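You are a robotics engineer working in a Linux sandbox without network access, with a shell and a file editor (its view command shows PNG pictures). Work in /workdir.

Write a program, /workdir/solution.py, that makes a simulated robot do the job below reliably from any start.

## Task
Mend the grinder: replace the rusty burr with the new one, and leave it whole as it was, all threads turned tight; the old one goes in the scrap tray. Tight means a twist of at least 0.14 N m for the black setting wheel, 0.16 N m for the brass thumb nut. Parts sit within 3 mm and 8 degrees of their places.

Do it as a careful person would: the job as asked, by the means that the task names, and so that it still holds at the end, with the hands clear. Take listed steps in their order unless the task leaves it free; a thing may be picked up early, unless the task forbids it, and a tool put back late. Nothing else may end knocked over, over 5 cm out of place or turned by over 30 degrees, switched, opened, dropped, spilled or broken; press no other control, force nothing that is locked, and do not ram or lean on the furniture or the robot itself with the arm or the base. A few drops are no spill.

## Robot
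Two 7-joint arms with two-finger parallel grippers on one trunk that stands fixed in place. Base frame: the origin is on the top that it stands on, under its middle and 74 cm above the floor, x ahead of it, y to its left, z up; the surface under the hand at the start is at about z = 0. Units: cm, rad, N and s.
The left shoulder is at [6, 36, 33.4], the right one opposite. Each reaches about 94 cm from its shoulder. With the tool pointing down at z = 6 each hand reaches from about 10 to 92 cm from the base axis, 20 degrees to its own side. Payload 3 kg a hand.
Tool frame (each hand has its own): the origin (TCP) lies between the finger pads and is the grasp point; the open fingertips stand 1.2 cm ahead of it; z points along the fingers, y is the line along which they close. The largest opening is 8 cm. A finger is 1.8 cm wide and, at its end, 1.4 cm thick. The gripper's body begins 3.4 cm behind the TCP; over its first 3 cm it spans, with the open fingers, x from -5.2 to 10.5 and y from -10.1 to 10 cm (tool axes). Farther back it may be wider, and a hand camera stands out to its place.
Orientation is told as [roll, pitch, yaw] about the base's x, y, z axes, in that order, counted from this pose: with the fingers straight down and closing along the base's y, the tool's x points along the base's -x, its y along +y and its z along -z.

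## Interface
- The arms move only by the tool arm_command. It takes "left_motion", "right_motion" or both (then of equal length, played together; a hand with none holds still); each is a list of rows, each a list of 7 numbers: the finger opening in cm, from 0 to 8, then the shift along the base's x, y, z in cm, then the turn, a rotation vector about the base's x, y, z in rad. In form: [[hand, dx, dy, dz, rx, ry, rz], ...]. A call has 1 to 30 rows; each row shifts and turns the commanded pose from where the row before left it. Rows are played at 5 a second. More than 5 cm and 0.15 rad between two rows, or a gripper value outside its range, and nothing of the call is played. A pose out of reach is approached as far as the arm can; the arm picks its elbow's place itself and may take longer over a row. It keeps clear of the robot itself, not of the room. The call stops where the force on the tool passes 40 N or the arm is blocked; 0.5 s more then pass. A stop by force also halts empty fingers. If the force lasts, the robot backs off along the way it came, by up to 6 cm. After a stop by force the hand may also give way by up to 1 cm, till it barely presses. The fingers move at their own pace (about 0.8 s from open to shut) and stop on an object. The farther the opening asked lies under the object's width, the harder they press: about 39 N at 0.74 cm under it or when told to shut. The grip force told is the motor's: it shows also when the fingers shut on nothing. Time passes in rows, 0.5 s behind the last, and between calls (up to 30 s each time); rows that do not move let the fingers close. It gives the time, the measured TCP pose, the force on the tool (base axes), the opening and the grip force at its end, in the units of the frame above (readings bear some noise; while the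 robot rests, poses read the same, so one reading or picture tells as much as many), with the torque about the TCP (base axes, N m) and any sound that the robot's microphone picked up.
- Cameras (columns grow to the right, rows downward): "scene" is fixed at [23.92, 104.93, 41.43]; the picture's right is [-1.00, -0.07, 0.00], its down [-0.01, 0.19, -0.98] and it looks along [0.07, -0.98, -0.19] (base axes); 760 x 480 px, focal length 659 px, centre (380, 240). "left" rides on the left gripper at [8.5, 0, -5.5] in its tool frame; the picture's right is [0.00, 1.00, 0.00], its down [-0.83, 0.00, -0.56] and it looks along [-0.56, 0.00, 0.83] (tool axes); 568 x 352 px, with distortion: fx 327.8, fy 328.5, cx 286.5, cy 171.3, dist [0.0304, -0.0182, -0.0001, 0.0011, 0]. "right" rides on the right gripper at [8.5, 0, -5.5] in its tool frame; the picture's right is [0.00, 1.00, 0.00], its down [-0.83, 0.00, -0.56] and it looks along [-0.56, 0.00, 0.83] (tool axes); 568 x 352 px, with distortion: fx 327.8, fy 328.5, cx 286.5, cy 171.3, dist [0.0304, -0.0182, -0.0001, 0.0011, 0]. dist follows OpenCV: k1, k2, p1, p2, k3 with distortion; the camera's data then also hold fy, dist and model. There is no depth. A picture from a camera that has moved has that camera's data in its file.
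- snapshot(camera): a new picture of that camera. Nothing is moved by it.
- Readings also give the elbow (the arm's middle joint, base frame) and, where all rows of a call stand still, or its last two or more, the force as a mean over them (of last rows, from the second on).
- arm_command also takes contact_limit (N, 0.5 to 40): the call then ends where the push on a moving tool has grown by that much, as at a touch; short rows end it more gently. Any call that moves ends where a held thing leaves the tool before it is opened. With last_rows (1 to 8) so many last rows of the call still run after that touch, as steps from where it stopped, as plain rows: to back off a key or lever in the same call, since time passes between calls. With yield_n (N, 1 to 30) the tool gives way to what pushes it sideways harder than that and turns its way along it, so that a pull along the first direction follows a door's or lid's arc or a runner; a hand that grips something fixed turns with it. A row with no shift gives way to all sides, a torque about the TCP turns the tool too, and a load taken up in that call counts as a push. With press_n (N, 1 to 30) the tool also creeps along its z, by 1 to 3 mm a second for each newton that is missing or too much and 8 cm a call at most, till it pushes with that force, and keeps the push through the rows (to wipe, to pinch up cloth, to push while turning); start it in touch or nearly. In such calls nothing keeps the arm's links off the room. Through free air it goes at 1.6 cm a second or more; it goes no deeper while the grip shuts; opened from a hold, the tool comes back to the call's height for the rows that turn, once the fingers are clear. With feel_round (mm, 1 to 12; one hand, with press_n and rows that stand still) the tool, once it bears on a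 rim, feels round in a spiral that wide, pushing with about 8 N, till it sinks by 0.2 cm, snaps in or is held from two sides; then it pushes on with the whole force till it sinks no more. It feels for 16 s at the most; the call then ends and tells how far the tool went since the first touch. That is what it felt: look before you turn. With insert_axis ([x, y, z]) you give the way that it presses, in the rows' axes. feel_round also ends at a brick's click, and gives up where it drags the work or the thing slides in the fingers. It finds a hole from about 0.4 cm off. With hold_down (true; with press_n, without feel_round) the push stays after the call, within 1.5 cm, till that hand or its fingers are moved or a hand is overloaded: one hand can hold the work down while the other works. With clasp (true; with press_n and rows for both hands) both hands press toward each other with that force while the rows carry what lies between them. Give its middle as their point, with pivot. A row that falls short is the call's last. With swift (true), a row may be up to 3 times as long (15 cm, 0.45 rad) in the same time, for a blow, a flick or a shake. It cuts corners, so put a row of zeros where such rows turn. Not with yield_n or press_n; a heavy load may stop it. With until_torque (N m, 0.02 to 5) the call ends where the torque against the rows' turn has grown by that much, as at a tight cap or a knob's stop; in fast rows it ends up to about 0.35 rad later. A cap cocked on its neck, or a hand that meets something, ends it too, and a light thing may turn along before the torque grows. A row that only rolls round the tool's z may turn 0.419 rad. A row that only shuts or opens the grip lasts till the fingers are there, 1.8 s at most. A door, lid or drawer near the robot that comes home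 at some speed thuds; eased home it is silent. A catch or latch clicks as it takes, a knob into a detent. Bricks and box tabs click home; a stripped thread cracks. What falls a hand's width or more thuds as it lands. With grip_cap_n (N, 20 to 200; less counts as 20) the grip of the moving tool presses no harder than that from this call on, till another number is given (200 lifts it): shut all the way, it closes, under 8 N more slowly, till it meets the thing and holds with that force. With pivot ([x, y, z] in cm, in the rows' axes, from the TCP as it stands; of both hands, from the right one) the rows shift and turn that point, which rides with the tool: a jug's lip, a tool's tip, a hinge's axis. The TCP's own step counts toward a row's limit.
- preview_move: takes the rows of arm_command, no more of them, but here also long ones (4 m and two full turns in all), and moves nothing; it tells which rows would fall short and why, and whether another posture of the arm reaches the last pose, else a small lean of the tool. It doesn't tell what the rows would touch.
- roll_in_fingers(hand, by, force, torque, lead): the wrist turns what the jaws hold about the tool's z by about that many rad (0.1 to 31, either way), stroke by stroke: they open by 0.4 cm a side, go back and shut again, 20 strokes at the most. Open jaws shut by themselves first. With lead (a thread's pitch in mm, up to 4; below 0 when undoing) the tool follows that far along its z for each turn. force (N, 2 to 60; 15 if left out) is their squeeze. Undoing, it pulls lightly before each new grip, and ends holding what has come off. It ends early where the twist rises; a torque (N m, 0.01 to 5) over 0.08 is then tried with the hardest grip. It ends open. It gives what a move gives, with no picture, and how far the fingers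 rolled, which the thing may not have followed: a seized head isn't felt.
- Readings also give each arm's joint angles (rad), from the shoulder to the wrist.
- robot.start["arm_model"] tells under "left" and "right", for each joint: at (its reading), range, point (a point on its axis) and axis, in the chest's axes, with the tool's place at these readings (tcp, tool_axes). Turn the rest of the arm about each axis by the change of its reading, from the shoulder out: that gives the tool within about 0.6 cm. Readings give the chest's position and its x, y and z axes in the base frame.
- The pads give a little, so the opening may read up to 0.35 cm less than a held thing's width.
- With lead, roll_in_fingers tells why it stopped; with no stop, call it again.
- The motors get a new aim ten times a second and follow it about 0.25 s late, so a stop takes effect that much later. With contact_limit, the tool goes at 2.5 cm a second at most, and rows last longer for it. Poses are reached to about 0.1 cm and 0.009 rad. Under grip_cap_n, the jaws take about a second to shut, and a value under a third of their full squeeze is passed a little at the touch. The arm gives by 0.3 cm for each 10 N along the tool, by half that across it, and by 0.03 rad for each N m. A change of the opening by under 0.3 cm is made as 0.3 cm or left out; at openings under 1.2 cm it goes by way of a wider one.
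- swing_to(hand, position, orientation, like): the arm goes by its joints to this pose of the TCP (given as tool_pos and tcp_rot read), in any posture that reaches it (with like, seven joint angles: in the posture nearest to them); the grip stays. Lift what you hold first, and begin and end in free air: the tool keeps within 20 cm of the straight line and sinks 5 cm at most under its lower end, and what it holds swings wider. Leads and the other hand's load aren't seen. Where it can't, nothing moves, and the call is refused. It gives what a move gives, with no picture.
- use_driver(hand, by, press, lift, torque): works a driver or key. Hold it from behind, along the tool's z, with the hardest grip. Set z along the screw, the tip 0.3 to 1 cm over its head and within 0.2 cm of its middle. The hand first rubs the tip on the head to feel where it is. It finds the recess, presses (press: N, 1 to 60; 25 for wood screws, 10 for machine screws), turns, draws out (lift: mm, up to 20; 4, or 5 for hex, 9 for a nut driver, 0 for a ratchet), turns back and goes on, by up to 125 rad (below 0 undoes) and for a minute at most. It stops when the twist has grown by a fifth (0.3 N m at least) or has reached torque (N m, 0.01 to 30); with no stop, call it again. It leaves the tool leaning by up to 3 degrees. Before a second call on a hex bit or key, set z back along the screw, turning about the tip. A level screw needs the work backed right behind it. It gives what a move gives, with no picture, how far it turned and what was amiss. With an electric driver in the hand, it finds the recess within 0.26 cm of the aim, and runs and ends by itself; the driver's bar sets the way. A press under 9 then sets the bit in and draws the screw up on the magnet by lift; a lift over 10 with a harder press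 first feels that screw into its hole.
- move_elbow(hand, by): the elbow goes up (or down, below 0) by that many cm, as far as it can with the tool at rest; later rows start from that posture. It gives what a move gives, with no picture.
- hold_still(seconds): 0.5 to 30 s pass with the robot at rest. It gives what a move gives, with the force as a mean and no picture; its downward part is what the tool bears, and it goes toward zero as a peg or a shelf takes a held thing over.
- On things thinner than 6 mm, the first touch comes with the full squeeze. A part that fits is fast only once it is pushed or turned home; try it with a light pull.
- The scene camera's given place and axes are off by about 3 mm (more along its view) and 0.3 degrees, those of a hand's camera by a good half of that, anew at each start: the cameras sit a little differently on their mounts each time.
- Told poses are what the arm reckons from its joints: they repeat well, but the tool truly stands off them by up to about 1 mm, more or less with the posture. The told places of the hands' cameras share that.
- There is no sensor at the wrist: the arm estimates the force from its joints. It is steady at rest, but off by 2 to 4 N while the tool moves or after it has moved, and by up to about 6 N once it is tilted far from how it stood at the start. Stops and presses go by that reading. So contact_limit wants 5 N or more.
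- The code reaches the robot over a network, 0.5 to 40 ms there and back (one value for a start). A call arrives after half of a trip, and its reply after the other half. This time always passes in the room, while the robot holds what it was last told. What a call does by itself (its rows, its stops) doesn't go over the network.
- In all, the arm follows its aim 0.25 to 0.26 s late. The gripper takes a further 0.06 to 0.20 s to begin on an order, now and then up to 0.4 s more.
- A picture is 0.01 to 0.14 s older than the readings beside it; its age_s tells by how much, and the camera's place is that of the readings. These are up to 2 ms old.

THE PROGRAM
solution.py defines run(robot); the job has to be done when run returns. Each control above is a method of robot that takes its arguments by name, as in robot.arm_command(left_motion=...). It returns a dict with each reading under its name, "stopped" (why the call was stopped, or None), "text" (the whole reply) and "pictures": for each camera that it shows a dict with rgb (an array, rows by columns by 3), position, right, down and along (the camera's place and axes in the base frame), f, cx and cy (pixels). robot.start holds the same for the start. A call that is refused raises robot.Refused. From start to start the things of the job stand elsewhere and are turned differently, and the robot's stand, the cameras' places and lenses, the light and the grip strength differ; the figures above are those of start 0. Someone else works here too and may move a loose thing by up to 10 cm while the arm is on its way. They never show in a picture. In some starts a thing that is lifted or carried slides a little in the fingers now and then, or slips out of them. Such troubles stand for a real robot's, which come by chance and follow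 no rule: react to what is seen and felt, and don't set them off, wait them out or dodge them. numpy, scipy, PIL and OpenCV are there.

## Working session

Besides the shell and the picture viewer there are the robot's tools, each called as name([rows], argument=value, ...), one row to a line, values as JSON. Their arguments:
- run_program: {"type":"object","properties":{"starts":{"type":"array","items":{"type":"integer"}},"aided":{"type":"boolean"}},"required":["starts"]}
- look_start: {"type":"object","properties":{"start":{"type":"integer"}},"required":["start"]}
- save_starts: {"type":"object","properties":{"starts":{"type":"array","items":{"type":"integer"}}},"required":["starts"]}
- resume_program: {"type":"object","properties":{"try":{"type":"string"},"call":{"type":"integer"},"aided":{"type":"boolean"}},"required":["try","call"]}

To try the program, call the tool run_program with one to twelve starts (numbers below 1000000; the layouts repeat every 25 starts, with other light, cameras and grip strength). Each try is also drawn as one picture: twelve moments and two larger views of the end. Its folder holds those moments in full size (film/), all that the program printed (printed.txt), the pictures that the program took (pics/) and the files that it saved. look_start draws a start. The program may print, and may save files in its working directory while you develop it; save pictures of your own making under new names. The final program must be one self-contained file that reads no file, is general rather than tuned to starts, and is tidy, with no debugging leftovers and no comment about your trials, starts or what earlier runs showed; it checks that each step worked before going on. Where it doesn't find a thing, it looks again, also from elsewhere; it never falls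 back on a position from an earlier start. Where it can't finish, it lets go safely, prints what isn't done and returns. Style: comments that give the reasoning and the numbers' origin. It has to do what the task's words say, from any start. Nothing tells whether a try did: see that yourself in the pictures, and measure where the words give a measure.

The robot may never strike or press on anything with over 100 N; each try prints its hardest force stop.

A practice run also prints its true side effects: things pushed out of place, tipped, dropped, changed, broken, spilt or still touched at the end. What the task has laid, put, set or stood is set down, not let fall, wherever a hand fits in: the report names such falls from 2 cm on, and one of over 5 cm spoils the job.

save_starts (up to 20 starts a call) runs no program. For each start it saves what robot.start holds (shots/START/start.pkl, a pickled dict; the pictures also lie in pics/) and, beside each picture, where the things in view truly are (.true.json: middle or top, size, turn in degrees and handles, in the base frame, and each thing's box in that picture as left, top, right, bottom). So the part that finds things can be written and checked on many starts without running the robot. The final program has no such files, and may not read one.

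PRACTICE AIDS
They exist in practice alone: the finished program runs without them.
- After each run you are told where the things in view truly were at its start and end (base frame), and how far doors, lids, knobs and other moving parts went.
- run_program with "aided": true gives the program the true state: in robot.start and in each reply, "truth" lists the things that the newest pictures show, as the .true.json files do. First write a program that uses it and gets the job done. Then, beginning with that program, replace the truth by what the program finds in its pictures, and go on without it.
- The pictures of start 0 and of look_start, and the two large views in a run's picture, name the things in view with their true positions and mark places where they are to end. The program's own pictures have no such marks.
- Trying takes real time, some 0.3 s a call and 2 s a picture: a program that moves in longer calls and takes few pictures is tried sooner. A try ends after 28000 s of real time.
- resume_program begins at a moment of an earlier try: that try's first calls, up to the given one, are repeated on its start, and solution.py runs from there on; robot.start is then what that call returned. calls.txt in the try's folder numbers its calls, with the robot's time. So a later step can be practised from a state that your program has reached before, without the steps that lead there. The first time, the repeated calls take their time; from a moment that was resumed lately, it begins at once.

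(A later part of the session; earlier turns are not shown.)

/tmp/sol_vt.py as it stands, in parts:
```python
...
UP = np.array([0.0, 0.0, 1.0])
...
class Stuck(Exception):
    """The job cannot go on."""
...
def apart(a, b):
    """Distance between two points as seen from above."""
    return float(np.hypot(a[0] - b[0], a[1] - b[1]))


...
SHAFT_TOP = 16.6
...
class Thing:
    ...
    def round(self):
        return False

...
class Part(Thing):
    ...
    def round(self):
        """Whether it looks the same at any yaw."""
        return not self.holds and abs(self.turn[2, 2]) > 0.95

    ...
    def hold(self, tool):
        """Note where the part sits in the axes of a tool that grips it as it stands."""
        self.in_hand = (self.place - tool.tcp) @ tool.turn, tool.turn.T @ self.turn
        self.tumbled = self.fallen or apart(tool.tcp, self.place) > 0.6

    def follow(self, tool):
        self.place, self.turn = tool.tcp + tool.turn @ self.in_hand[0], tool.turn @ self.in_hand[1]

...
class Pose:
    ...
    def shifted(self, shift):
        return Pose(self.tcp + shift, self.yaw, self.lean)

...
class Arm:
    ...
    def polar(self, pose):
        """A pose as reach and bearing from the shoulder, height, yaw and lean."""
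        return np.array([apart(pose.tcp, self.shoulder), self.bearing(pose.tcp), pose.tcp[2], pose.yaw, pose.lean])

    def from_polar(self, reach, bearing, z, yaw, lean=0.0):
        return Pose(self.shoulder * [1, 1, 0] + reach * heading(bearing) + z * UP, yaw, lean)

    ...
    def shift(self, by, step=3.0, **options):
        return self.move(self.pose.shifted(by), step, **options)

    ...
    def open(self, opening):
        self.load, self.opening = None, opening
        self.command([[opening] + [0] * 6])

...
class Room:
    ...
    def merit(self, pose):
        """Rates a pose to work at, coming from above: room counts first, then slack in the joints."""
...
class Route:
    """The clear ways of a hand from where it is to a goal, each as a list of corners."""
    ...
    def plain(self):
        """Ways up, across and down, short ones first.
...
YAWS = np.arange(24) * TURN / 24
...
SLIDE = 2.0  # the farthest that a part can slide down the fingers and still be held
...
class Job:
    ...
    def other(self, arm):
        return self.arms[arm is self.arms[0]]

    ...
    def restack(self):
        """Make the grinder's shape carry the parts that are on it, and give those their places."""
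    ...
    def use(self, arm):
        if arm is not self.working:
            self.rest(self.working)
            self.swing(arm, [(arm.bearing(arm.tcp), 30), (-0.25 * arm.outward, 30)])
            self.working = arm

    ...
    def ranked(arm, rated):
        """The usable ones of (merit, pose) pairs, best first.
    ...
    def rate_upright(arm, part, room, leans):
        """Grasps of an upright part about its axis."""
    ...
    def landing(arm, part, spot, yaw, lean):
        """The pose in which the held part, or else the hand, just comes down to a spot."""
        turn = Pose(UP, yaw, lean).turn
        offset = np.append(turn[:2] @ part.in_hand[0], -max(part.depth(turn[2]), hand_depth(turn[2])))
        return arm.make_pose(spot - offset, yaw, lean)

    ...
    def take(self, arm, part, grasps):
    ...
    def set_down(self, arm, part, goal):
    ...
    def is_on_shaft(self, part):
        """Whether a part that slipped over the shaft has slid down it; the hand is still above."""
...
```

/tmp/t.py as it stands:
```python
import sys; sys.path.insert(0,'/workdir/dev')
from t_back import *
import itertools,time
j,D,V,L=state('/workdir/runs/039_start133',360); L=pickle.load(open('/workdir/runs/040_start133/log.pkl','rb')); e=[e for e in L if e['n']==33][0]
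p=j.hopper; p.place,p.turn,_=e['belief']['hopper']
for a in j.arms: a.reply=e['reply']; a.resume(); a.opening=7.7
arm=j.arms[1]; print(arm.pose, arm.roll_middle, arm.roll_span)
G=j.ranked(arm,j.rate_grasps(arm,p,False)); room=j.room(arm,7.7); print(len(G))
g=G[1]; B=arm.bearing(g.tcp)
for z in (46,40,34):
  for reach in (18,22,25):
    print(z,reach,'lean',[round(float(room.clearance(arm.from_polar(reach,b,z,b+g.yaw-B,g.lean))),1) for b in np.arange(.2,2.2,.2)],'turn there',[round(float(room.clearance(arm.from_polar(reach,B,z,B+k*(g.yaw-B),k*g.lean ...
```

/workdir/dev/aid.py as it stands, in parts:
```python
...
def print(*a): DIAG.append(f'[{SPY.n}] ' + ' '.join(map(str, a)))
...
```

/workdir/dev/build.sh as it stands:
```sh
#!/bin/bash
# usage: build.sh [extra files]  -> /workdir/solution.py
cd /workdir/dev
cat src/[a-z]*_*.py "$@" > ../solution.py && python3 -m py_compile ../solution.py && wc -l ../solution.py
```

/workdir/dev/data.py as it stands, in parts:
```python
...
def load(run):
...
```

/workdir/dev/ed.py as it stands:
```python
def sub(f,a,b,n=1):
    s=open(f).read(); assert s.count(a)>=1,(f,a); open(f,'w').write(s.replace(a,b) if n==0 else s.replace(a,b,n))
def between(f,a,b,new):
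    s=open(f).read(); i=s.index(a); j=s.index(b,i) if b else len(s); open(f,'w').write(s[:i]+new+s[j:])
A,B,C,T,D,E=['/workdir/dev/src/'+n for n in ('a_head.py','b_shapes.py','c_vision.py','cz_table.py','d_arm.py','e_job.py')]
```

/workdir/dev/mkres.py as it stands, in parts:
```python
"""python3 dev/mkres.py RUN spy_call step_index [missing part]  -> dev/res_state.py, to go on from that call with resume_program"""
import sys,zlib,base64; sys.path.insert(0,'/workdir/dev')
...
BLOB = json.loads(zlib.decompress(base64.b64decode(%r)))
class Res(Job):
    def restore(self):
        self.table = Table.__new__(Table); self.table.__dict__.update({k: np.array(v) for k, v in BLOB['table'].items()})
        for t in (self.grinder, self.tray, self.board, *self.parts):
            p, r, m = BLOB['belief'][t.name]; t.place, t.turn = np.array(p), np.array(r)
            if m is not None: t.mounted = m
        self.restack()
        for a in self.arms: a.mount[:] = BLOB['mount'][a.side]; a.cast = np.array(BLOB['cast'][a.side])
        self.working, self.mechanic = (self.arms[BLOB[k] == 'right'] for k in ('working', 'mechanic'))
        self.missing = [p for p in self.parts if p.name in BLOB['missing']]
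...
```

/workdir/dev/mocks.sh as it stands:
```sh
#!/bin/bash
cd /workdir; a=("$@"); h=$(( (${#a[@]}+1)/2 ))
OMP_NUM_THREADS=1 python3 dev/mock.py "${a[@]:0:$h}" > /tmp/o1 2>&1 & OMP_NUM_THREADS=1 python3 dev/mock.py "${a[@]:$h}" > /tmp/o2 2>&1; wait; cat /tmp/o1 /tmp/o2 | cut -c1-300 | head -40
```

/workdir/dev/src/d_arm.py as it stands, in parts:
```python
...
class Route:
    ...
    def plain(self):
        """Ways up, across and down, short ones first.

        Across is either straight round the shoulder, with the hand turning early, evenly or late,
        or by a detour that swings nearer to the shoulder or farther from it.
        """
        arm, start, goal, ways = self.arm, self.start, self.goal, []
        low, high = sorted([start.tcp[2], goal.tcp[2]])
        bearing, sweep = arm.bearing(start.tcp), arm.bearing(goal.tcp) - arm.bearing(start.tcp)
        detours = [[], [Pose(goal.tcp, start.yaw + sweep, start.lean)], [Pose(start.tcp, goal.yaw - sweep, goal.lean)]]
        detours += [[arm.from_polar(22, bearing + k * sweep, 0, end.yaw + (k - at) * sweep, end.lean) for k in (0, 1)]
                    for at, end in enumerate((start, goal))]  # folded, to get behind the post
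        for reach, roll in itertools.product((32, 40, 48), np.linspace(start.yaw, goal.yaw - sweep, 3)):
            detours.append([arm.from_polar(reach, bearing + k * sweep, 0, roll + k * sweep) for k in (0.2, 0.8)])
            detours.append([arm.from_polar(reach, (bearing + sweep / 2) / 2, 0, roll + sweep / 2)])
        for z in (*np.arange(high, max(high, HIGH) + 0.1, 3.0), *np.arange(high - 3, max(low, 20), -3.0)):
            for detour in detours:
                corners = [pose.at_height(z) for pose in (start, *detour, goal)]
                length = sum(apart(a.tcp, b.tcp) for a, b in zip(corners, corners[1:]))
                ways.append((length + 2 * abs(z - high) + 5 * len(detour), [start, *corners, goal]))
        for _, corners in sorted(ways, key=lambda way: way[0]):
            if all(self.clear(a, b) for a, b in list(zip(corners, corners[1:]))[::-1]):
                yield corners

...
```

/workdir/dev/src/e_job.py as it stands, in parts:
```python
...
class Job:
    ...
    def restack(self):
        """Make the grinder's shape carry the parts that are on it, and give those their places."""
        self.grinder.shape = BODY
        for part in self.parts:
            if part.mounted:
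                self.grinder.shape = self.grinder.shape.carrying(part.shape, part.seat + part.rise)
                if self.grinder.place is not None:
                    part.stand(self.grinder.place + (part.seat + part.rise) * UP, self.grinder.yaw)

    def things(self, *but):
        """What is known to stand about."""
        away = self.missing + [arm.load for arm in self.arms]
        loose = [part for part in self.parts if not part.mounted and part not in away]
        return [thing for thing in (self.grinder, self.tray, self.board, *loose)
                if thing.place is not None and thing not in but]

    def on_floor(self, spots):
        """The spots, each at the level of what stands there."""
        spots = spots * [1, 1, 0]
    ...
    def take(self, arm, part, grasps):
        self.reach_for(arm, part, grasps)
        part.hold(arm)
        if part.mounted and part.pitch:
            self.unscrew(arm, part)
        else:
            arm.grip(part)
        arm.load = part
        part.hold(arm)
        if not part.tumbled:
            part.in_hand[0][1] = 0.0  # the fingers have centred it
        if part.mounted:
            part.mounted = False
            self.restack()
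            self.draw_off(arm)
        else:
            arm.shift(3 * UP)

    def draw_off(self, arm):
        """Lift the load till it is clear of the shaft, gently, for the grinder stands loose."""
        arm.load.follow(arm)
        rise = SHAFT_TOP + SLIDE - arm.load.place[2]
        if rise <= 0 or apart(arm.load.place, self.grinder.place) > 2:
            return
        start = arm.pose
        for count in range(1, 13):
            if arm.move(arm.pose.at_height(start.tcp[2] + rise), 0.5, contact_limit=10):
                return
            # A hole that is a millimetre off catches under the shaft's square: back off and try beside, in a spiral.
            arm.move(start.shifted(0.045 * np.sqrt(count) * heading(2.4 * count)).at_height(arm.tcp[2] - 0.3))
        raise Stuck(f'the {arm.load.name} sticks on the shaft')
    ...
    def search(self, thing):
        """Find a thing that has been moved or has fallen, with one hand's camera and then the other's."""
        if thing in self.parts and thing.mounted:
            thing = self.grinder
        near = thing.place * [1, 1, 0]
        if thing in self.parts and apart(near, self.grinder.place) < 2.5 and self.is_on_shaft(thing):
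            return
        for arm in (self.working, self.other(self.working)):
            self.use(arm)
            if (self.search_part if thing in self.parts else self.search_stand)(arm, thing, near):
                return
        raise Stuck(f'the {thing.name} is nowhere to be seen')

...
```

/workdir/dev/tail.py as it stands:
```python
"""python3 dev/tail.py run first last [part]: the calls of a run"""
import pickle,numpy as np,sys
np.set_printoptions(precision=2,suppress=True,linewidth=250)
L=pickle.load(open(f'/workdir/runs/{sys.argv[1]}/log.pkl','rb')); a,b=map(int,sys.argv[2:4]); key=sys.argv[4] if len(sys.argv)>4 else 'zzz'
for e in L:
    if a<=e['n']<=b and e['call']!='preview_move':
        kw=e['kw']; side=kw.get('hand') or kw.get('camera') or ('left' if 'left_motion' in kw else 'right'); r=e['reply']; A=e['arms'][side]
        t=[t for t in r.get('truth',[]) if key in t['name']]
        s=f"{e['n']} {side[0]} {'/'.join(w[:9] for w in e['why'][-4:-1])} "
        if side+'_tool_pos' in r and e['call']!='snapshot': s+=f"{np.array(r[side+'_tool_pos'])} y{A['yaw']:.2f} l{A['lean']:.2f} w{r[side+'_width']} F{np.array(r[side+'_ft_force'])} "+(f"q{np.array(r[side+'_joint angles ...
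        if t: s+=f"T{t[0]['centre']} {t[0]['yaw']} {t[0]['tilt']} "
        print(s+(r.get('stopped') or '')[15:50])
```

```bash
cd /workdir && python3 - <<'E'
import sys; sys.path.insert(0,'dev')
from ed import *
sub(D,"""        detours += [[arm.from_polar(22, bearing + k * sweep, 0, end.yaw + (k - at) * sweep, end.lean) for k in (0, 1)]
                    for at, end in enumerate((start, goal))]  # folded, to get behind the post
""","""        end = bearing + sweep  # only a folded arm with an upright hand gets past the robot's post
        detours.append([arm.from_polar(22, angle, 0, yaw, lean) for angle, yaw, lean in
                        ((bearing, start.yaw, start.lean), (bearing, bearing, 0), (end, end, 0), (end, goal.yaw, goal.lean))])
""")
E
sed -i '/^g=G/,$d' /tmp/t.py && cat >> /tmp/t.py <<'E'
for g in G[:5]:
    ab=g.shifted(6*S.UP); t=time.time(); r=S.Route(arm,room,ab); W=list(itertools.islice(r.plain(),2))
    print(g.tcp,round(g.yaw,2),round(g.lean,2),len(W),round(time.time()-t,1),W and [arm.polar(c).round(1).tolist() for c in W[0]])
E
python3 /tmp/t.py | cut -c1-320; dev/build.sh aid.py res_state.py
```

```text
Pose(tcp=array([ 35.03, -28.62,  47.96]), yaw=np.float64(0.248), lean=np.float64(0.0)) -0.7854000000000001 2.86234
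11
[ -7.91 -11.63   4.6 ] 3.32 1.15 2 1.9 [[29.9, 0.2, 48.0, 0.2, 0.0], [29.9, 0.2, 45.0, 0.2, 0.0], [22.0, 0.2, 45.0, 0.2, 0.0], [22.0, 0.2, 45.0, 0.2, 0.0], [22.0, 2.1, 45.0, 2.1, 0.0], [22.0, 2.1, 45.0, 3.3, 1.2], [28.1, 2.1, 45.0, 3.3, 1.2], [28.1, 2.1, 10.6, 3.3, 1.2]]
[ -7.88 -11.71   4.6 ] 3.57 1.15 2 1.7 [[29.9, 0.2, 48.0, 0.2, 0.0], [29.9, 0.2, 48.0, 0.2, 0.0], [22.0, 0.2, 48.0, 0.2, 0.0], [22.0, 0.2, 48.0, 0.2, 0.0], [22.0, 2.1, 48.0, 2.1, 0.0], [22.0, 2.1, 48.0, 3.6, 1.2], [28.0, 2.1, 48.0, 3.6, 1.2], [28.0, 2.1, 10.6, 3.6, 1.2]]
[ -7.89 -11.62   4.63] 3.32 1.05 2 2.4 [[29.9, 0.2, 48.0, 0.2, 0.0], [29.9, 0.2, 42.0, 0.2, 0.0], [22.0, 0.2, 42.0, 0.2, 0.0], [22.0, 0.2, 42.0, 0.2, 0.0], [22.0, 2.1, 42.0, 2.1, 0.0], [22.0, 2.1, 42.0, 3.3, 1.0], [28.1, 2.1, 42.0, 3.3, 1.0], [28.1, 2.1, 10.6, 3.3, 1.0]]
[ -7.87 -11.71   4.63] 3.57 1.05 2 1.2 [[29.9, 0.2, 48.0, 0.2, 0.0], [29.9, 0.2, 48.0, 0.2, 0.0], [22.0, 0.2, 48.0, 0.2, 0.0], [22.0, 0.2, 48.0, 0.2, 0.0], [22.0, 2.1, 48.0, 2.1, 0.0], [22.0, 2.1, 48.0, 3.6, 1.0], [28.0, 2.1, 48.0, 3.6, 1.0], [28.0, 2.1, 10.6, 3.6, 1.0]]
[ -7.85 -11.7    4.67] 3.57 0.94 2 1.2 [[29.9, 0.2, 48.0, 0.2, 0.0], [29.9, 0.2, 48.0, 0.2, 0.0], [22.0, 0.2, 48.0, 0.2, 0.0], [22.0, 0.2, 48.0, 0.2, 0.0], [22.0, 2.1, 48.0, 2.1, 0.0], [22.0, 2.1, 48.0, 3.6, 0.9], [28.0, 2.1, 48.0, 3.6, 0.9], [28.0, 2.1, 10.7, 3.6, 0.9]]
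2021 ../solution.py
```

resume_program(try="039_start133", call=283, aided=true)

```text
start 133: the program ran to its end; ended at 1113 s after 514 calls; force stops 0; side effects: none; picture: runs/041_start133/film.png
truly, at the start (base frame, cm): grinder body middle [21.8, -12.5, 8.3], turned -96.0 degrees; new burr middle [12.2, 6.3, 1.9], turned -78.0 degrees; brass hopper middle [21.8, -12.5, 10.0], turned -96.0 degrees; crank middle [21.4, -16.1, 16.3], turned -96.0 degrees; black setting wheel middle [21.8, -12.5, 13.7], turned -96.0 degrees; brass thumb nut middle [21.8, -12.5, 16.4], turned -96.0 degrees; scrap top [52.8, -33.7, 0.4], turned -43.0 degrees; coffee maker brew button middle [59.0, 20.2, 37.2], slid to -0.0 (shut 0.0, open 0.3); coffee maker lid middle [54.3, 29.1, 39.9], turned to -0.0 degrees (shut 0.0, open 85.0); coffee maker power button middle [63.3, 24.4, 37.2], slid to -0.0 (shut 0.0, open 0.3); spice grinder leaflet middle [47.4, 0.8, 13.3], turned -48.0 degrees; coffee maker water tank middle [66.3, 17.1, 27.7], turned -135.0 degrees; capsule coffee maker middle [59.4, 24.0, 28.5], turned -135.0 degrees; scrap tray middle [52.8, -33.7, 1.1], turned -43.0 degrees
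truly, at the end (base frame, cm): grinder body middle [22.3, -10.4, 8.3], turned -82.0 degrees; new burr middle [22.3, -10.5, 9.0], turned -41.0 degrees; brass hopper middle [22.3, -10.5, 10.0], turned 98.0 degrees; crank middle [22.8, -14.0, 16.3], turned -82.0 degrees; black setting wheel middle [22.3, -10.4, 13.7], turned 155.0 degrees; brass thumb nut middle [22.3, -10.4, 16.4], turned -95.0 degrees; rusty burr middle [52.7, -33.8, 1.7], turned -72.0 degrees; scrap top [52.8, -33.7, 0.4], turned -43.0 degrees; spice grinder leaflet middle [47.4, 0.8, 13.3], turned -48.0 degrees; spares board middle [13.4, 4.9, 0.5], turned -55.0 degrees; coffee maker brew button middle [59.0, 20.2, 37.2], slid to -0.0 (shut 0.0, open 0.3); scrap tray middle [52.8, -33.7, 1.1], turned -43.0 degrees
truly, parts that move: coffee maker brew button slides from 0 (shut) to 3 (open) mm: -0 at the start, -0 to -0 on the way, -0 at the end; coffee maker lid turns from 0 (shut) to 85 (open) degrees: -0 at the start, -0 to -0 on the way, -0 at the end; coffee maker power button slides from 0 (shut) to 3 (open) mm: -0 at the start, -0 to -0 on the way, -0 at the end
DONE cpu 137
```

```bash
cd /workdir && cut -c1-220 runs/041_start133/diag.txt; python3 - <<'E'
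import pickle
L=pickle.load(open('/workdir/runs/041_start133/log.pkl','rb')); last=None
for e in L:
    for t in e['reply'].get('truth',[]):
        if t['name']=='grinder body':
            c=(tuple(t['centre'][:2]),t['yaw'])
            if c!=last: print(e['n'],e['call'],c); last=c
E
```

```text
[0] restore ok t=0 call 0 l
   recognise 14 hopper q 0.84 views 2 at [ 21.9 -12.4  10.5] tilt 0 yaw 89; true [21.8, -12.5, 10.0] 0 -91.0 edges 0.61
   low 34 see_load hopper 0.25
[34] Trying again: the hopper has slid in the fingers.
   low 45 see hopper 0.16
[45] Trying again: the hopper is not where it was.
   recognise 62 hopper q 0.86 views 2 at [  8.2 -23.    3.4] tilt 0 yaw -25; true [8.2, -23.1, 2.9] 0 156.0 edges 0.60
[127] Trying again: the fingers met something on their way to the hopper.
   recognise 141 hopper q 0.81 views 2 at [27.8  0.   3.3] tilt 0 yaw -159; true [27.9, 0.1, 2.9] 0 -159.0 edges 0.55
   low 161 see grinder 0.26
[161] Trying again: the grinder is not where it was.
[206] put on the hopper ok t=736 call 206 l
[289] The setting wheel is tight, at 0.36 N m.
[291] put on the setting wheel tight ok t=832 call 291 l
   stop 315 put on the crank stopped in row 2 (left hand): it sank and bears again, or is held from two sides; the comm
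[318] put on the crank ok t=862 call 318 l
   stop 335 put on the thumb nut tight stopped in row 3 (left hand): the held thing left the tool; the commanded pose is now the 
[335] Trying again: the thumb nut slipped out of the fingers.
   recognise 349 thumb nut q 0.84 views 2 at [ 38.8 -21.1   1.2] tilt 90 yaw -70; true [38.7, -20.9, 1.3] 90 20.0 edges 0.57
[371] Trying again: the thumb nut needs a fresh look.
   recognise 386 thumb nut q 0.83 views 2 at [ 39.7 -24.    1. ] tilt 0 yaw -3; true [39.7, -24.0, 0.9] 0 -53.0 edges 0.57
[504] The thumb nut is tight, at 0.29 N m.
[506] put on the thumb nut tight ok t=1106 call 506 l
[514] check the work ok t=1113 call 514 l
[514] DONE cpu 137
1 arm_command ((21.8, -12.5), -97.0)
30 arm_command ((22.3, -10.4), -82.0)
```

```bash
cd /workdir && python3 dev/tail.py 041_start133 0 48 | cut -c1-170; sed -n 278,288p runs/041_start133/calls.txt; ls runs/041_start133/pics | grep png | head -20 | tr '\n' ' '
```

```text
1 l recover/withdraw/open [ 21.91 -12.49  25.1 ] y0.06 l-0.00 w6.78 F[-0.4  1.9 -1.9] 
2 l withdraw/move/play [ 21.91 -12.48  25.08] y0.06 l-0.00 w6.78 F[-0.3  1.8 -1.8] 
4 l <genexpr>/travel/play [ 21.86 -12.46  28.7 ] y0.06 l-0.00 w6.78 F[-0.8  1.9 -0.4] 
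5 l <genexpr>/travel/play [ 16.19 -18.09  28.79] y-0.26 l0.59 w6.78 F[-1.8  1.7 -1.1] 
6 l overviews/look_at/<genexpr> 
8 l <genexpr>/travel/play [ 27.63 -13.6   28.71] y-0.26 l0.59 w6.78 F[-1.6  1.6 -0.7] 
9 l <genexpr>/travel/play [ 27.67 -13.65  16.73] y-0.26 l0.59 w6.78 F[-2.   0.9 -0.3] 
10 l <genexpr>/look_at/<genexpr> 
12 l <genexpr>/travel/play [ 27.67 -13.63  17.47] y-0.26 l0.59 w6.78 F[-2.   1.2  0.2] 
13 l <genexpr>/travel/play [ 22.25 -12.6   17.49] y0.00 l0.00 w6.78 F[-1.4  2.3 -1.5] 
14 l <genexpr>/look_at/<genexpr> 
15 l take/reach_for/open [ 22.24 -12.6   17.5 ] y0.00 l0.00 w7.7 F[-1.4  2.4 -1.1] 
17 l travel_to/travel/play [ 22.21 -12.58  19.58] y0.00 l0.00 w7.7 F[-1.   1.2 -1.1] 
18 l travel_to/travel/play [ 21.77 -12.43  19.57] y-0.02 l0.00 w7.7 F[-1.1  1.2  0. ] 
20 l take/reach_for/see 
21 l reach_for/move/play [ 21.78 -12.53  19.54] y-0.02 l0.00 w7.7 F[-0.7  1.5 -0.4] 
22 l reach_for/move/play [ 21.8  -12.53  13.54] y-0.02 l0.00 w7.7 F[-1.5  2.1 -0.6] 
23 l take/reach_for/see 
24 l settle/move/play [ 21.9  -12.67  13.56] y-0.02 l0.00 w7.7 F[-1.2  1.8  0. ] 
25 l shift/move/play [ 22.02 -12.56  13.53] y-0.02 l0.00 w7.7 F[-0.7  1.6  0.5] 
26 l shift/move/play [ 22.01 -12.56  13.52] y-0.02 l0.00 w7.7 F[-0.5  1.4  0.5] 
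27 l bring/take/grip [ 21.99 -12.54  13.6 ] y-0.02 l0.00 w5.68 F[-0.7  1.5  0.1] 
28 l shift/move/play [ 21.96 -12.52  16.51] y-0.02 l0.00 w5.68 F[-0.6  1.1 -3.7] 
30 l travel_to/travel/play [19.24 -5.99 19.42] y-1.20 l0.05 w5.68 F[ 2.2  2.4 -2.4] 
31 l travel_to/travel/play [21.89 -7.19 24.82] y-2.16 l0.00 w5.68 F[-1.5  1.  -4.6] 
32 l travel_to/travel/play [ 21.84 -12.59  25.09] y-3.24 l0.00 w5.68 F[-1.4  1.6 -3.6] 
34 l put_on_sh/line_up/see_load 
35 l draw_off/move/play [ 21.86 -12.57  25.21] y-3.24 l0.00 w5.68 F[-1.4  1.9 -3.8] 
37 l travel_to/travel/play [  9.91 -18.04  25.17] y-2.09 l0.00 w5.68 F[-1.2  1.2 -3.8] 
38 l travel_to/travel/play [  9.96 -18.03  11.56] y-2.09 l0.00 w5.68 F[-1.2  1.7 -4.1] 
40 l set_down/move/play [  9.93 -18.05   8.55] y-2.09 l0.00 w5.68 F[-0.2  1.6 -3.9] 
41 l set_down/move/play [  9.92 -18.06   7.15] y-2.09 l0.00 w5.68 F[-0.9  1.9 -2.5] 10 (left hand): the force on the to
42 l set_down/move/play [ 10.   -18.08   7.17] y-2.09 l0.00 w5.68 F[-2.1  1.4 -3.1] 3 (left hand): the force on the too
43 l set_down/release/open [  9.9  -18.07   7.17] y-2.09 l-0.00 w6.69 F[-1.7  1.3 -0.8] 
44 l shift/move/play [  9.94 -18.11  13.17] y-2.09 l-0.00 w6.69 F[-1.6  1.4 -1.1] 
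45 l stand_dow/set_down/see 
46 l recover/withdraw/open [  9.94 -18.11  13.12] y-2.09 l-0.00 w7.68 F[-1.5  1.4 -1. ] 
47 l withdraw/move/play [  9.94 -18.11  13.12] y-2.09 l-0.00 w7.68 F[-1.6  1.5 -1.1] 
278 407.8 s arm_command
279 408.9 s arm_command
280 410.4 s move_elbow
281 410.5 s preview_move
282 411.8 s arm_command
283 415.5 s arm_command
284 416.4 s arm_command
285 417.1 s arm_command
286 417.5 s preview_move
287 418.2 s arm_command
288 419.7 s arm_command
328_left.png 332_left.png 336_left.png 343_left.png 346_left.png 358_left.png 369_left.png 376_left.png 381_left.png 388_left.png 413_right.png 416_right.png 433_right.png 454_left.png 462_left.png 467_left.png 471_left.png 478_left.png 481_left.png 492_left.png 
```

View /workdir/runs/041_start133/film.png

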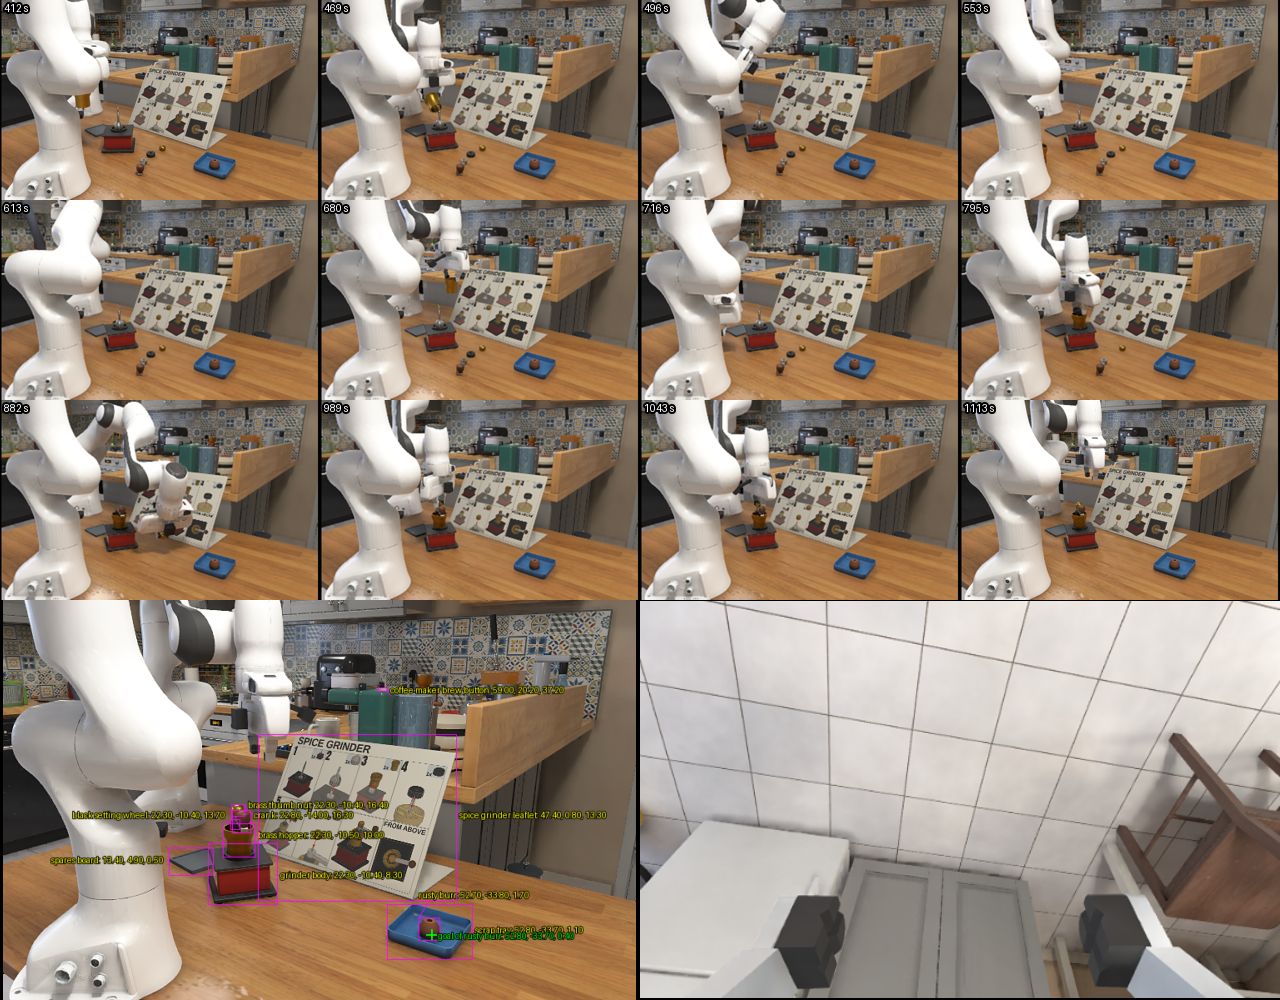

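```bash
cd /workdir && python3 - <<'E'
import sys; sys.path.insert(0,'dev')
from ed import *
sub(E,"""        if part.mounted:
            part.mounted = False
            self.restack()
            self.draw_off(arm)
        else:
            arm.shift(3 * UP)

    def draw_off(self, arm):
        \"\"\"Lift the load till it is clear of the shaft, gently, for the grinder stands loose.\"\"\"
        arm.load.follow(arm)
        rise = SHAFT_TOP + SLIDE - arm.load.place[2]
        if rise <= 0 or apart(arm.load.place, self.grinder.place) > 2:
            return
""","""        part.mounted = False
        self.restack()
        if self.by_shaft(part):  # also one that has fallen onto it
            self.draw_off(arm)
        else:
            arm.shift(3 * UP)

    def by_shaft(self, part):
        \"\"\"Whether a part is so near the shaft's line that it may be round it; the hopper's foot is 3.8 cm wide inside.\"\"\"
        return apart(part.place, self.grinder.place) < 2.5

    def draw_off(self, arm):
        \"\"\"Lift the load till it is clear of the shaft, gently, for the grinder stands loose.\"\"\"
        arm.load.follow(arm)
        rise = SHAFT_TOP + SLIDE - arm.load.place[2]
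        if rise <= 0 or not self.by_shaft(arm.load):
            return
""")
sub(E,"if thing in self.parts and apart(near, self.grinder.place) < 2.5 and self.is_on_shaft(thing):","if thing in self.parts and self.by_shaft(thing) and self.is_on_shaft(thing):")
sub('dev/mkres.py',"""    def restore(self):
""","""    def restore(self):
        if BLOB['missing'] and self.robot.start[BLOB['working'] + '_width'] > 1.5: raise Stuck('no slip in this replay')
""")
E
python3 dev/mkres.py 039_start133 283 7 hopper && dev/build.sh aid.py res_state.py
```

```text
time 412.9 ['282 411.8 s arm_command', '283 412.9 s arm_command', '284 414.0 s arm_command'] left left put on the hopper
2026 ../solution.py
```

resume_program(try="039_start133", call=283, aided=true)

```text
start 133: the program ran to its end; ended at 419 s after 4 calls; force stops 0; side effects: none; picture: runs/042_start133/film.png
truly, at the start (base frame, cm): grinder body middle [21.8, -12.5, 8.3], turned -96.0 degrees; new burr middle [12.2, 6.3, 1.9], turned -78.0 degrees; brass hopper middle [21.8, -12.5, 10.0], turned -96.0 degrees; crank middle [21.4, -16.1, 16.3], turned -96.0 degrees; black setting wheel middle [21.8, -12.5, 13.7], turned -96.0 degrees; brass thumb nut middle [21.8, -12.5, 16.4], turned -96.0 degrees; scrap top [52.8, -33.7, 0.4], turned -43.0 degrees; coffee maker brew button middle [59.0, 20.2, 37.2], slid to -0.0 (shut 0.0, open 0.3); coffee maker lid middle [54.3, 29.1, 39.9], turned to -0.0 degrees (shut 0.0, open 85.0); coffee maker power button middle [63.3, 24.4, 37.2], slid to -0.0 (shut 0.0, open 0.3); spice grinder leaflet middle [47.4, 0.8, 13.3], turned -48.0 degrees; coffee maker water tank middle [66.3, 17.1, 27.7], turned -135.0 degrees; capsule coffee maker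 middle [59.4, 24.0, 28.5], turned -135.0 degrees; scrap tray middle [52.8, -33.7, 1.1], turned -43.0 degrees
truly, at the end (base frame, cm): grinder body middle [21.8, -12.4, 8.3], turned -96.0 degrees; brass hopper middle [21.9, -12.4, 10.0], turned -95.0 degrees; crank middle [29.0, -30.5, 1.9], turned -105.0 degrees; black setting wheel middle [33.0, -22.0, 0.6], turned 155.0 degrees; brass thumb nut middle [38.0, -18.1, 0.9], turned 40.0 degrees; rusty burr middle [52.7, -33.8, 1.7], turned -72.0 degrees; scrap top [52.8, -33.7, 0.4], turned -43.0 degrees; spares board middle [13.4, 4.9, 0.5], turned -55.0 degrees; spice grinder leaflet middle [47.4, 0.8, 13.3], turned -48.0 degrees; scrap tray middle [52.8, -33.7, 1.1], turned -43.0 degrees
truly, parts that move: coffee maker brew button slides from 0 (shut) to 3 (open) mm: -0 at the start, -0 to -0 on the way, -0 at the end; coffee maker lid turns from 0 (shut) to 85 (open) degrees: -0 at the start, -0 to -0 on the way, -0 at the end; coffee maker power button slides from 0 (shut) to 3 (open) mm: -0 at the start, -0 to -0 on the way, -0 at the end
STOPPED restore: no slip in this replay
```

resume_program(try="039_start133", call=285, aided=true)

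```text
start 133: the program ran to its end; ended at 420 s after 4 calls; force stops 0; side effects: none; picture: runs/043_start133/film.png
truly, at the start (base frame, cm): grinder body middle [21.8, -12.5, 8.3], turned -96.0 degrees; new burr middle [12.2, 6.3, 1.9], turned -78.0 degrees; brass hopper middle [21.8, -12.5, 10.0], turned -96.0 degrees; crank middle [21.4, -16.1, 16.3], turned -96.0 degrees; black setting wheel middle [21.8, -12.5, 13.7], turned -96.0 degrees; brass thumb nut middle [21.8, -12.5, 16.4], turned -96.0 degrees; scrap top [52.8, -33.7, 0.4], turned -43.0 degrees; coffee maker brew button middle [59.0, 20.2, 37.2], slid to -0.0 (shut 0.0, open 0.3); coffee maker lid middle [54.3, 29.1, 39.9], turned to -0.0 degrees (shut 0.0, open 85.0); coffee maker power button middle [63.3, 24.4, 37.2], slid to -0.0 (shut 0.0, open 0.3); spice grinder leaflet middle [47.4, 0.8, 13.3], turned -48.0 degrees; coffee maker water tank middle [66.3, 17.1, 27.7], turned -135.0 degrees; capsule coffee maker middle [59.4, 24.0, 28.5], turned -135.0 degrees; scrap tray middle [52.8, -33.7, 1.1], turned -43.0 degrees
truly, at the end (base frame, cm): grinder body middle [21.8, -12.5, 8.3], turned -97.0 degrees; brass hopper middle [21.9, -12.5, 10.0], turned -97.0 degrees; crank middle [29.0, -30.5, 1.9], turned -105.0 degrees; black setting wheel middle [33.0, -22.0, 0.6], turned 155.0 degrees; brass thumb nut middle [38.0, -18.1, 0.9], turned 40.0 degrees; rusty burr middle [52.7, -33.8, 1.7], turned -72.0 degrees; scrap top [52.8, -33.7, 0.4], turned -43.0 degrees; spares board middle [13.4, 4.9, 0.5], turned -55.0 degrees; spice grinder leaflet middle [47.4, 0.8, 13.3], turned -48.0 degrees; scrap tray middle [52.8, -33.7, 1.1], turned -43.0 degrees
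truly, parts that move: coffee maker brew button slides from 0 (shut) to 3 (open) mm: -0 at the start, -0 to -0 on the way, -0 at the end; coffee maker lid turns from 0 (shut) to 85 (open) degrees: -0 at the start, -0 to -0 on the way, -0 at the end; coffee maker power button slides from 0 (shut) to 3 (open) mm: -0 at the start, -0 to -0 on the way, -0 at the end
STOPPED restore: no slip in this replay
```

```bash
cd /workdir && cat > dev/back.py <<'E'


# ======================= practice only: stand the nut behind the post, then have it searched for =======================
class Back(Job):
    def hide(self):
        arm, part = self.other(self.mechanic), self.nut; was = part.place
        self.use(arm)
        for lean in (0.4, 0.8, -0.3, 0.0):
            grasps = self.ranked(arm, self.rate_upright(arm, part, self.room(arm, part.opening, part), [lean]))
            if not grasps: continue
            part.hold(grasps[0])
            def goal(arm, part):
                room = self.room(arm, part.opening, load=part)
                return self.ranked(arm, [(room.merit(p) - abs(y - 12) - .3 * abs(x + 8), p) for x in (-8, -5) for y in (12, 14, 16) for yaw in YAWS
                                         for p in [self.landing(arm, part, np.array([x, arm.outward * y, 0.]), yaw, lean)]])
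            if goal(arm, part): break
        self.take(arm, part, grasps); self.set_down(arm, part, goal); print('hidden at', part.place, lean)
        part.place = np.array([12, arm.outward * 17, 0.]); self.use(self.mechanic); self.missing.append(part)
    def steps(self):
        steps = list(Job.steps(self))
        yield from steps[:2]; yield 'hide', self.hide; yield from steps[-2:]
JOB = Back
E
dev/build.sh aid.py back.py && timeout 500 dev/mocks.sh 33 26 28 29; grep -h hidden /tmp/mock{33,26,28,29}.txt
```

```text
2029 ../solution.py
33 lllll not whole [294] DONE cpu 84 leaf 3.6 t 407 calls 294 retries 0 []
26 lllll not whole [295] DONE cpu 65 leaf 4.0 t 422 calls 295 retries 0 []
28 ll not whole [103] STOPPED hide: the right arm finds no way there leaf 12.3 t 147 calls 103 retries 0 []
29 lllll not whole [290] DONE cpu 81 leaf 3.7 t 410 calls 290 retries 0 []
[123] hidden at [ -7.99119283 -16.00382775   0.        ] 0.4
[124] hidden at [ -8.00494785 -11.99918677   0.        ] 0.8
[123] hidden at [ -7.99204922 -16.00393934   0.        ] 0.4
```

run_program(starts=[83,76,79,81], aided=true)

```text
start 83: the program ran to its end; ended at 451 s after 268 calls; force stops 0; side effects: none; picture: runs/044_start83/film.png
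truly, at the start (base frame, cm): grinder body middle [21.8, -12.5, 8.3], turned -96.0 degrees; new burr middle [12.2, 6.3, 1.9], turned -78.0 degrees; brass hopper middle [21.8, -12.5, 10.0], turned -96.0 degrees; crank middle [21.4, -16.1, 16.3], turned -96.0 degrees; black setting wheel middle [21.8, -12.5, 13.7], turned -96.0 degrees; brass thumb nut middle [21.8, -12.5, 16.4], turned -96.0 degrees; scrap top [52.8, -33.7, 0.4], turned -43.0 degrees; coffee maker brew button middle [59.0, 20.1, 37.2], slid to -0.0 (shut 0.0, open 0.3); spice grinder leaflet middle [47.4, 0.8, 13.3], turned -48.0 degrees; coffee maker water tank middle [66.3, 17.1, 27.7], turned -135.0 degrees; coffee maker power button middle [63.3, 24.4, 37.2], slid to -0.0 (shut 0.0, open 0.3); capsule coffee maker middle [59.4, 24.0, 28.5], turned -135.0 degrees; coffee maker lid middle [54.3, 29.1, 39.9], turned to -0.0 degrees (shut 0.0, open 85.0); capsule coffee maker cord middle [78.0, 12.9, 18.9]
truly, at the end (base frame, cm): grinder body middle [21.8, -12.5, 8.3], turned -96.0 degrees; new burr middle [11.7, 5.8, 1.9], turned -78.0 degrees; brass hopper middle [21.8, -12.5, 10.0], turned -96.0 degrees; crank middle [21.4, -16.2, 16.1], turned -96.0 degrees; black setting wheel middle [21.8, -12.5, 13.7], turned -96.0 degrees; brass thumb nut middle [8.4, -1.1, 1.3], turned -52.0 degrees; scrap top [52.8, -33.7, 0.4], turned -43.0 degrees; spares board middle [12.8, 4.4, 0.5], turned -55.0 degrees; spice grinder leaflet middle [47.4, 0.8, 13.3], turned -48.0 degrees
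truly, parts that move: coffee maker brew button slides from 0 (shut) to 3 (open) mm: -0 at the start, -0 to -0 on the way, -0 at the end; coffee maker power button slides from 0 (shut) to 3 (open) mm: -0 at the start, -0 to -0 on the way, -0 at the end; coffee maker lid turns from 0 (shut) to 85 (open) degrees: -0 at the start, -0 to -0 on the way, -0 at the end
STOPPED put on the thumb nut tight: no hand can get at the thumb nut

start 76: the program ran to its end; ended at 188 s after 118 calls; force stops 0; side effects: none; picture: runs/044_start76/film.png
truly, at the start (base frame, cm): grinder body middle [27.5, -7.2, 8.3], turned -39.0 degrees; new burr middle [11.5, 5.5, 1.9], turned -62.0 degrees; brass hopper middle [27.5, -7.2, 10.0], turned -39.0 degrees; crank middle [30.4, -9.5, 16.3], turned -39.0 degrees; black setting wheel middle [27.5, -7.2, 13.7], turned -39.0 degrees; brass thumb nut middle [27.5, -7.2, 16.4], turned -39.0 degrees; scrap top [53.4, -27.3, 0.4], turned -39.0 degrees; coffee maker brew button middle [59.0, 27.2, 37.2], slid to -0.0 (shut 0.0, open 0.3); spice grinder leaflet middle [51.6, 3.9, 13.3], turned -42.0 degrees; coffee maker water tank middle [66.3, 24.2, 27.7], turned -135.0 degrees; capsule coffee maker middle [59.4, 31.1, 28.5], turned -135.0 degrees; coffee maker lid middle [54.3, 36.2, 39.9], turned to -0.0 degrees (shut 0.0, open 85.0); capsule coffee maker socket switch middle [81.7, 17.8, 30.9], turned to 9.0 degrees (shut -9.0, open 9.0); capsule coffee maker cord middle [78.0, 20.0, 18.9]; capsule coffee maker plug middle [83.0, 20.2, 27.5], turned -135.0 degrees; scrap tray middle [53.4, -27.3, 1.1], turned -39.0 degrees
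truly, at the end (base frame, cm): grinder body middle [27.5, -7.2, 8.3], turned -39.0 degrees; new burr middle [11.5, 5.5, 1.9], turned -62.0 degrees; brass hopper middle [27.5, -7.2, 10.0], turned -39.0 degrees; crank middle [30.4, -9.5, 16.1], turned -39.0 degrees; black setting wheel middle [27.5, -7.2, 13.7], turned -39.0 degrees; brass thumb nut middle [29.0, -29.8, 0.9], turned 173.0 degrees; scrap top [53.4, -27.3, 0.4], turned -39.0 degrees; scrap tray middle [53.4, -27.3, 1.1], turned -39.0 degrees; spares board middle [11.5, 5.5, 0.5], turned -62.0 degrees; spice grinder leaflet middle [51.6, 3.9, 13.3], turned -42.0 degrees
truly, parts that move: coffee maker brew button slides from 0 (shut) to 3 (open) mm: -0 at the start, -0 to -0 on the way, -0 at the end; coffee maker lid turns from 0 (shut) to 85 (open) degrees: -0 at the start, -0 to -0 on the way, -0 at the end; capsule coffee maker socket switch turns from -9 (shut) to 9 (open) degrees: 9 at the start, 9 to 9 on the way, 9 at the end
STOPPED hide: the thumb nut is not where it was

start 79: the program ran to its end; ended at 549 s after 338 calls; force stops 0; side effects: none; picture: runs/044_start79/film.png
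truly, at the start (base frame, cm): grinder body middle [20.9, -10.7, 8.3], turned -76.0 degrees; new burr middle [16.6, 7.0, 1.9], turned -99.0 degrees; brass hopper middle [20.9, -10.7, 10.0], turned -76.0 degrees; crank middle [21.8, -14.2, 16.3], turned -76.0 degrees; black setting wheel middle [20.9, -10.7, 13.7], turned -76.0 degrees; brass thumb nut middle [20.9, -10.7, 16.4], turned -76.0 degrees; scrap top [52.5, -27.0, 0.4], turned -58.0 degrees; spice grinder leaflet middle [53.5, 3.5, 13.3], turned -43.0 degrees; coffee maker water tank middle [66.3, 24.2, 27.7], turned -135.0 degrees; coffee maker lid middle [54.4, 36.2, 39.9], turned to -0.0 degrees (shut 0.0, open 85.0); capsule coffee maker middle [59.4, 31.1, 28.5], turned -135.0 degrees
truly, at the end (base frame, cm): grinder body middle [20.9, -10.7, 8.3], turned -76.0 degrees; new burr middle [16.6, 7.0, 1.9], turned -99.0 degrees; brass hopper middle [20.9, -10.7, 10.0], turned -76.0 degrees; crank middle [21.7, -14.2, 16.3], turned -77.0 degrees; black setting wheel middle [20.9, -10.7, 13.7], turned -76.0 degrees; brass thumb nut middle [20.9, -10.7, 16.4], turned -58.0 degrees; rusty burr middle [20.9, -10.7, 9.0], turned -76.0 degrees; scrap top [52.5, -27.0, 0.4], turned -58.0 degrees; spares board middle [13.7, 7.2, 0.5], turned -30.0 degrees; spice grinder leaflet middle [53.5, 3.5, 13.3], turned -43.0 degrees
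truly, parts that move: coffee maker lid turns from 0 (shut) to 85 (open) degrees: -0 at the start, -0 to -0 on the way, -0 at the end
DONE cpu 85

start 81: the program ran to its end; ended at 668 s after 444 calls; force stops 0; side effects: none; picture: runs/044_start81/film.png
truly, at the start (base frame, cm): grinder body middle [22.2, -8.8, 8.3], turned -36.0 degrees; new burr middle [13.3, 7.3, 1.9], turned -34.0 degrees; brass hopper middle [22.2, -8.8, 10.0], turned -36.0 degrees; crank middle [25.2, -10.9, 16.3], turned -36.0 degrees; black setting wheel middle [22.2, -8.8, 13.7], turned -36.0 degrees; brass thumb nut middle [22.2, -8.8, 16.4], turned -36.0 degrees; scrap top [53.5, -26.8, 0.4], turned -55.0 degrees; coffee maker brew button middle [59.0, 27.2, 37.2], slid to -0.0 (shut 0.0, open 0.3); coffee maker water tank middle [66.3, 24.2, 27.7], turned -135.0 degrees; spice grinder leaflet middle [54.2, 5.9, 13.3], turned -45.0 degrees; coffee maker power button middle [63.3, 31.5, 37.2], slid to -0.0 (shut 0.0, open 0.3); capsule coffee maker socket switch middle [81.7, 17.8, 30.9], turned to 9.0 degrees (shut -9.0, open 9.0); capsule coffee maker middle [59.4, 31.1, 28.5], turned -135.0 degrees; coffee maker lid middle [54.4, 36.2, 39.9], turned to -0.0 degrees (shut 0.0, open 85.0); capsule coffee maker plug middle [83.0, 20.2, 27.5], turned -135.0 degrees; capsule coffee maker cord middle [78.0, 20.0, 18.9]
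truly, at the end (base frame, cm): grinder body middle [22.3, -8.7, 8.3], turned -35.0 degrees; new burr middle [13.3, 7.3, 1.9], turned -34.0 degrees; brass hopper middle [22.2, -8.7, 10.0], turned -35.0 degrees; crank middle [25.2, -10.9, 16.3], turned -36.0 degrees; black setting wheel middle [22.3, -8.7, 13.7], turned -33.0 degrees; brass thumb nut middle [22.3, -8.7, 16.4], turned -23.0 degrees; rusty burr middle [22.2, -8.7, 9.0], turned -35.0 degrees; scrap top [53.5, -26.8, 0.4], turned -55.0 degrees; spares board middle [13.3, 7.3, 0.5], turned -34.0 degrees; spice grinder leaflet middle [54.2, 5.9, 13.3], turned -45.0 degrees
truly, parts that move: coffee maker brew button slides from 0 (shut) to 3 (open) mm: -0 at the start, -0 to -0 on the way, -0 at the end; coffee maker power button slides from 0 (shut) to 3 (open) mm: -0 at the start, -0 to -0 on the way, -0 at the end; capsule coffee maker socket switch turns from -9 (shut) to 9 (open) degrees: 9 at the start, 9 to 9 on the way, 9 at the end; coffee maker lid turns from 0 (shut) to 85 (open) degrees: -0 at the start, -0 to -0 on the way, -0 at the end
DONE cpu 106
```

```bash
cd /workdir && for n in 83 76 79 81; do echo "== $n"; cut -c1-200 runs/044_start$n/diag.txt | tail -22; done
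```

```text
== 83
[34] find the things ok t=53 call 34 l
[90] take off the thumb nut ok t=140 call 90 l
   low 133 see thumb nut 0.43
[133] hidden at [ -8.18655278 -15.99182504   0.        ] 0.4
[149] hide ok t=247 call 149 l
   recognise 166 thumb nut q 0.79 views 2 at [ -8.2 -15.9   1. ] tilt 0 yaw 3; true [-8.1, -15.9, 0.9] 0 175.0 edges 0.57
   call 203 put on the thumb nut tight heard thud
   stop 203 put on the thumb nut tight stopped in row 6 (right hand): the held thing left the tool; the commanded pose is now the
[203] Trying again: the thumb nut slipped out of the fingers.
   recognise 217 thumb nut q 0.88 views 2 at [10.8 -2.   1.5] tilt 13 yaw -2; true [11.1, -1.8, 1.4] 145 -42.0 edges 0.61
   low 237 see thumb nut 0.43
   low 240 see thumb nut 0.41
[244] Trying again: the fingers did not shut on the thumb nut.
   recognise 264 thumb nut q 0.91 views 2 at [ 8.6 -1.   1.2] tilt 90 yaw 37; true [8.4, -1.1, 1.3] 90 -52.0 edges 0.64
[268] STOPPED put on the thumb nut tight: no hand can get at the thumb nut
== 76
[34] find the things ok t=53 call 34 l
[92] take off the thumb nut ok t=145 call 92 l
   low 114 see thumb nut 0.10
[118] STOPPED hide: the thumb nut is not where it was
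== 79
[35] find the things ok t=56 call 35 l
[91] take off the thumb nut ok t=142 call 91 l
[133] hidden at [ -7.89988404 -15.96812883   0.        ] 0.4
[148] hide ok t=251 call 148 l
   recognise 165 thumb nut q 0.86 views 2 at [ -7.9 -16.    1. ] tilt 0 yaw 3; true [-7.9, -16.0, 0.9] 0 -134.0 edges 0.63
[328] The thumb nut is tight, at 0.32 N m.
[330] put on the thumb nut tight ok t=542 call 330 l
[338] check the work ok t=549 call 338 l
[338] DONE cpu 85
== 81
[34] find the things ok t=54 call 34 l
[90] take off the thumb nut ok t=142 call 90 l
[130] hidden at [ -8.12195788 -15.76054269   0.        ] 0.4
[144] hide ok t=245 call 144 l
   recognise 174 thumb nut q 0.85 views 2 at [ -8.3 -15.8   1. ] tilt 0 yaw -0; true [-8.4, -15.8, 0.9] 0 -119.0 edges 0.61
[352] The thumb nut is tight, at 0.34 N m.
[354] put on the thumb nut tight ok t=571 call 354 l
[434] The thumb nut is tight, at 0.31 N m.
[444] check the work ok t=668 call 444 l
[444] DONE cpu 106
```

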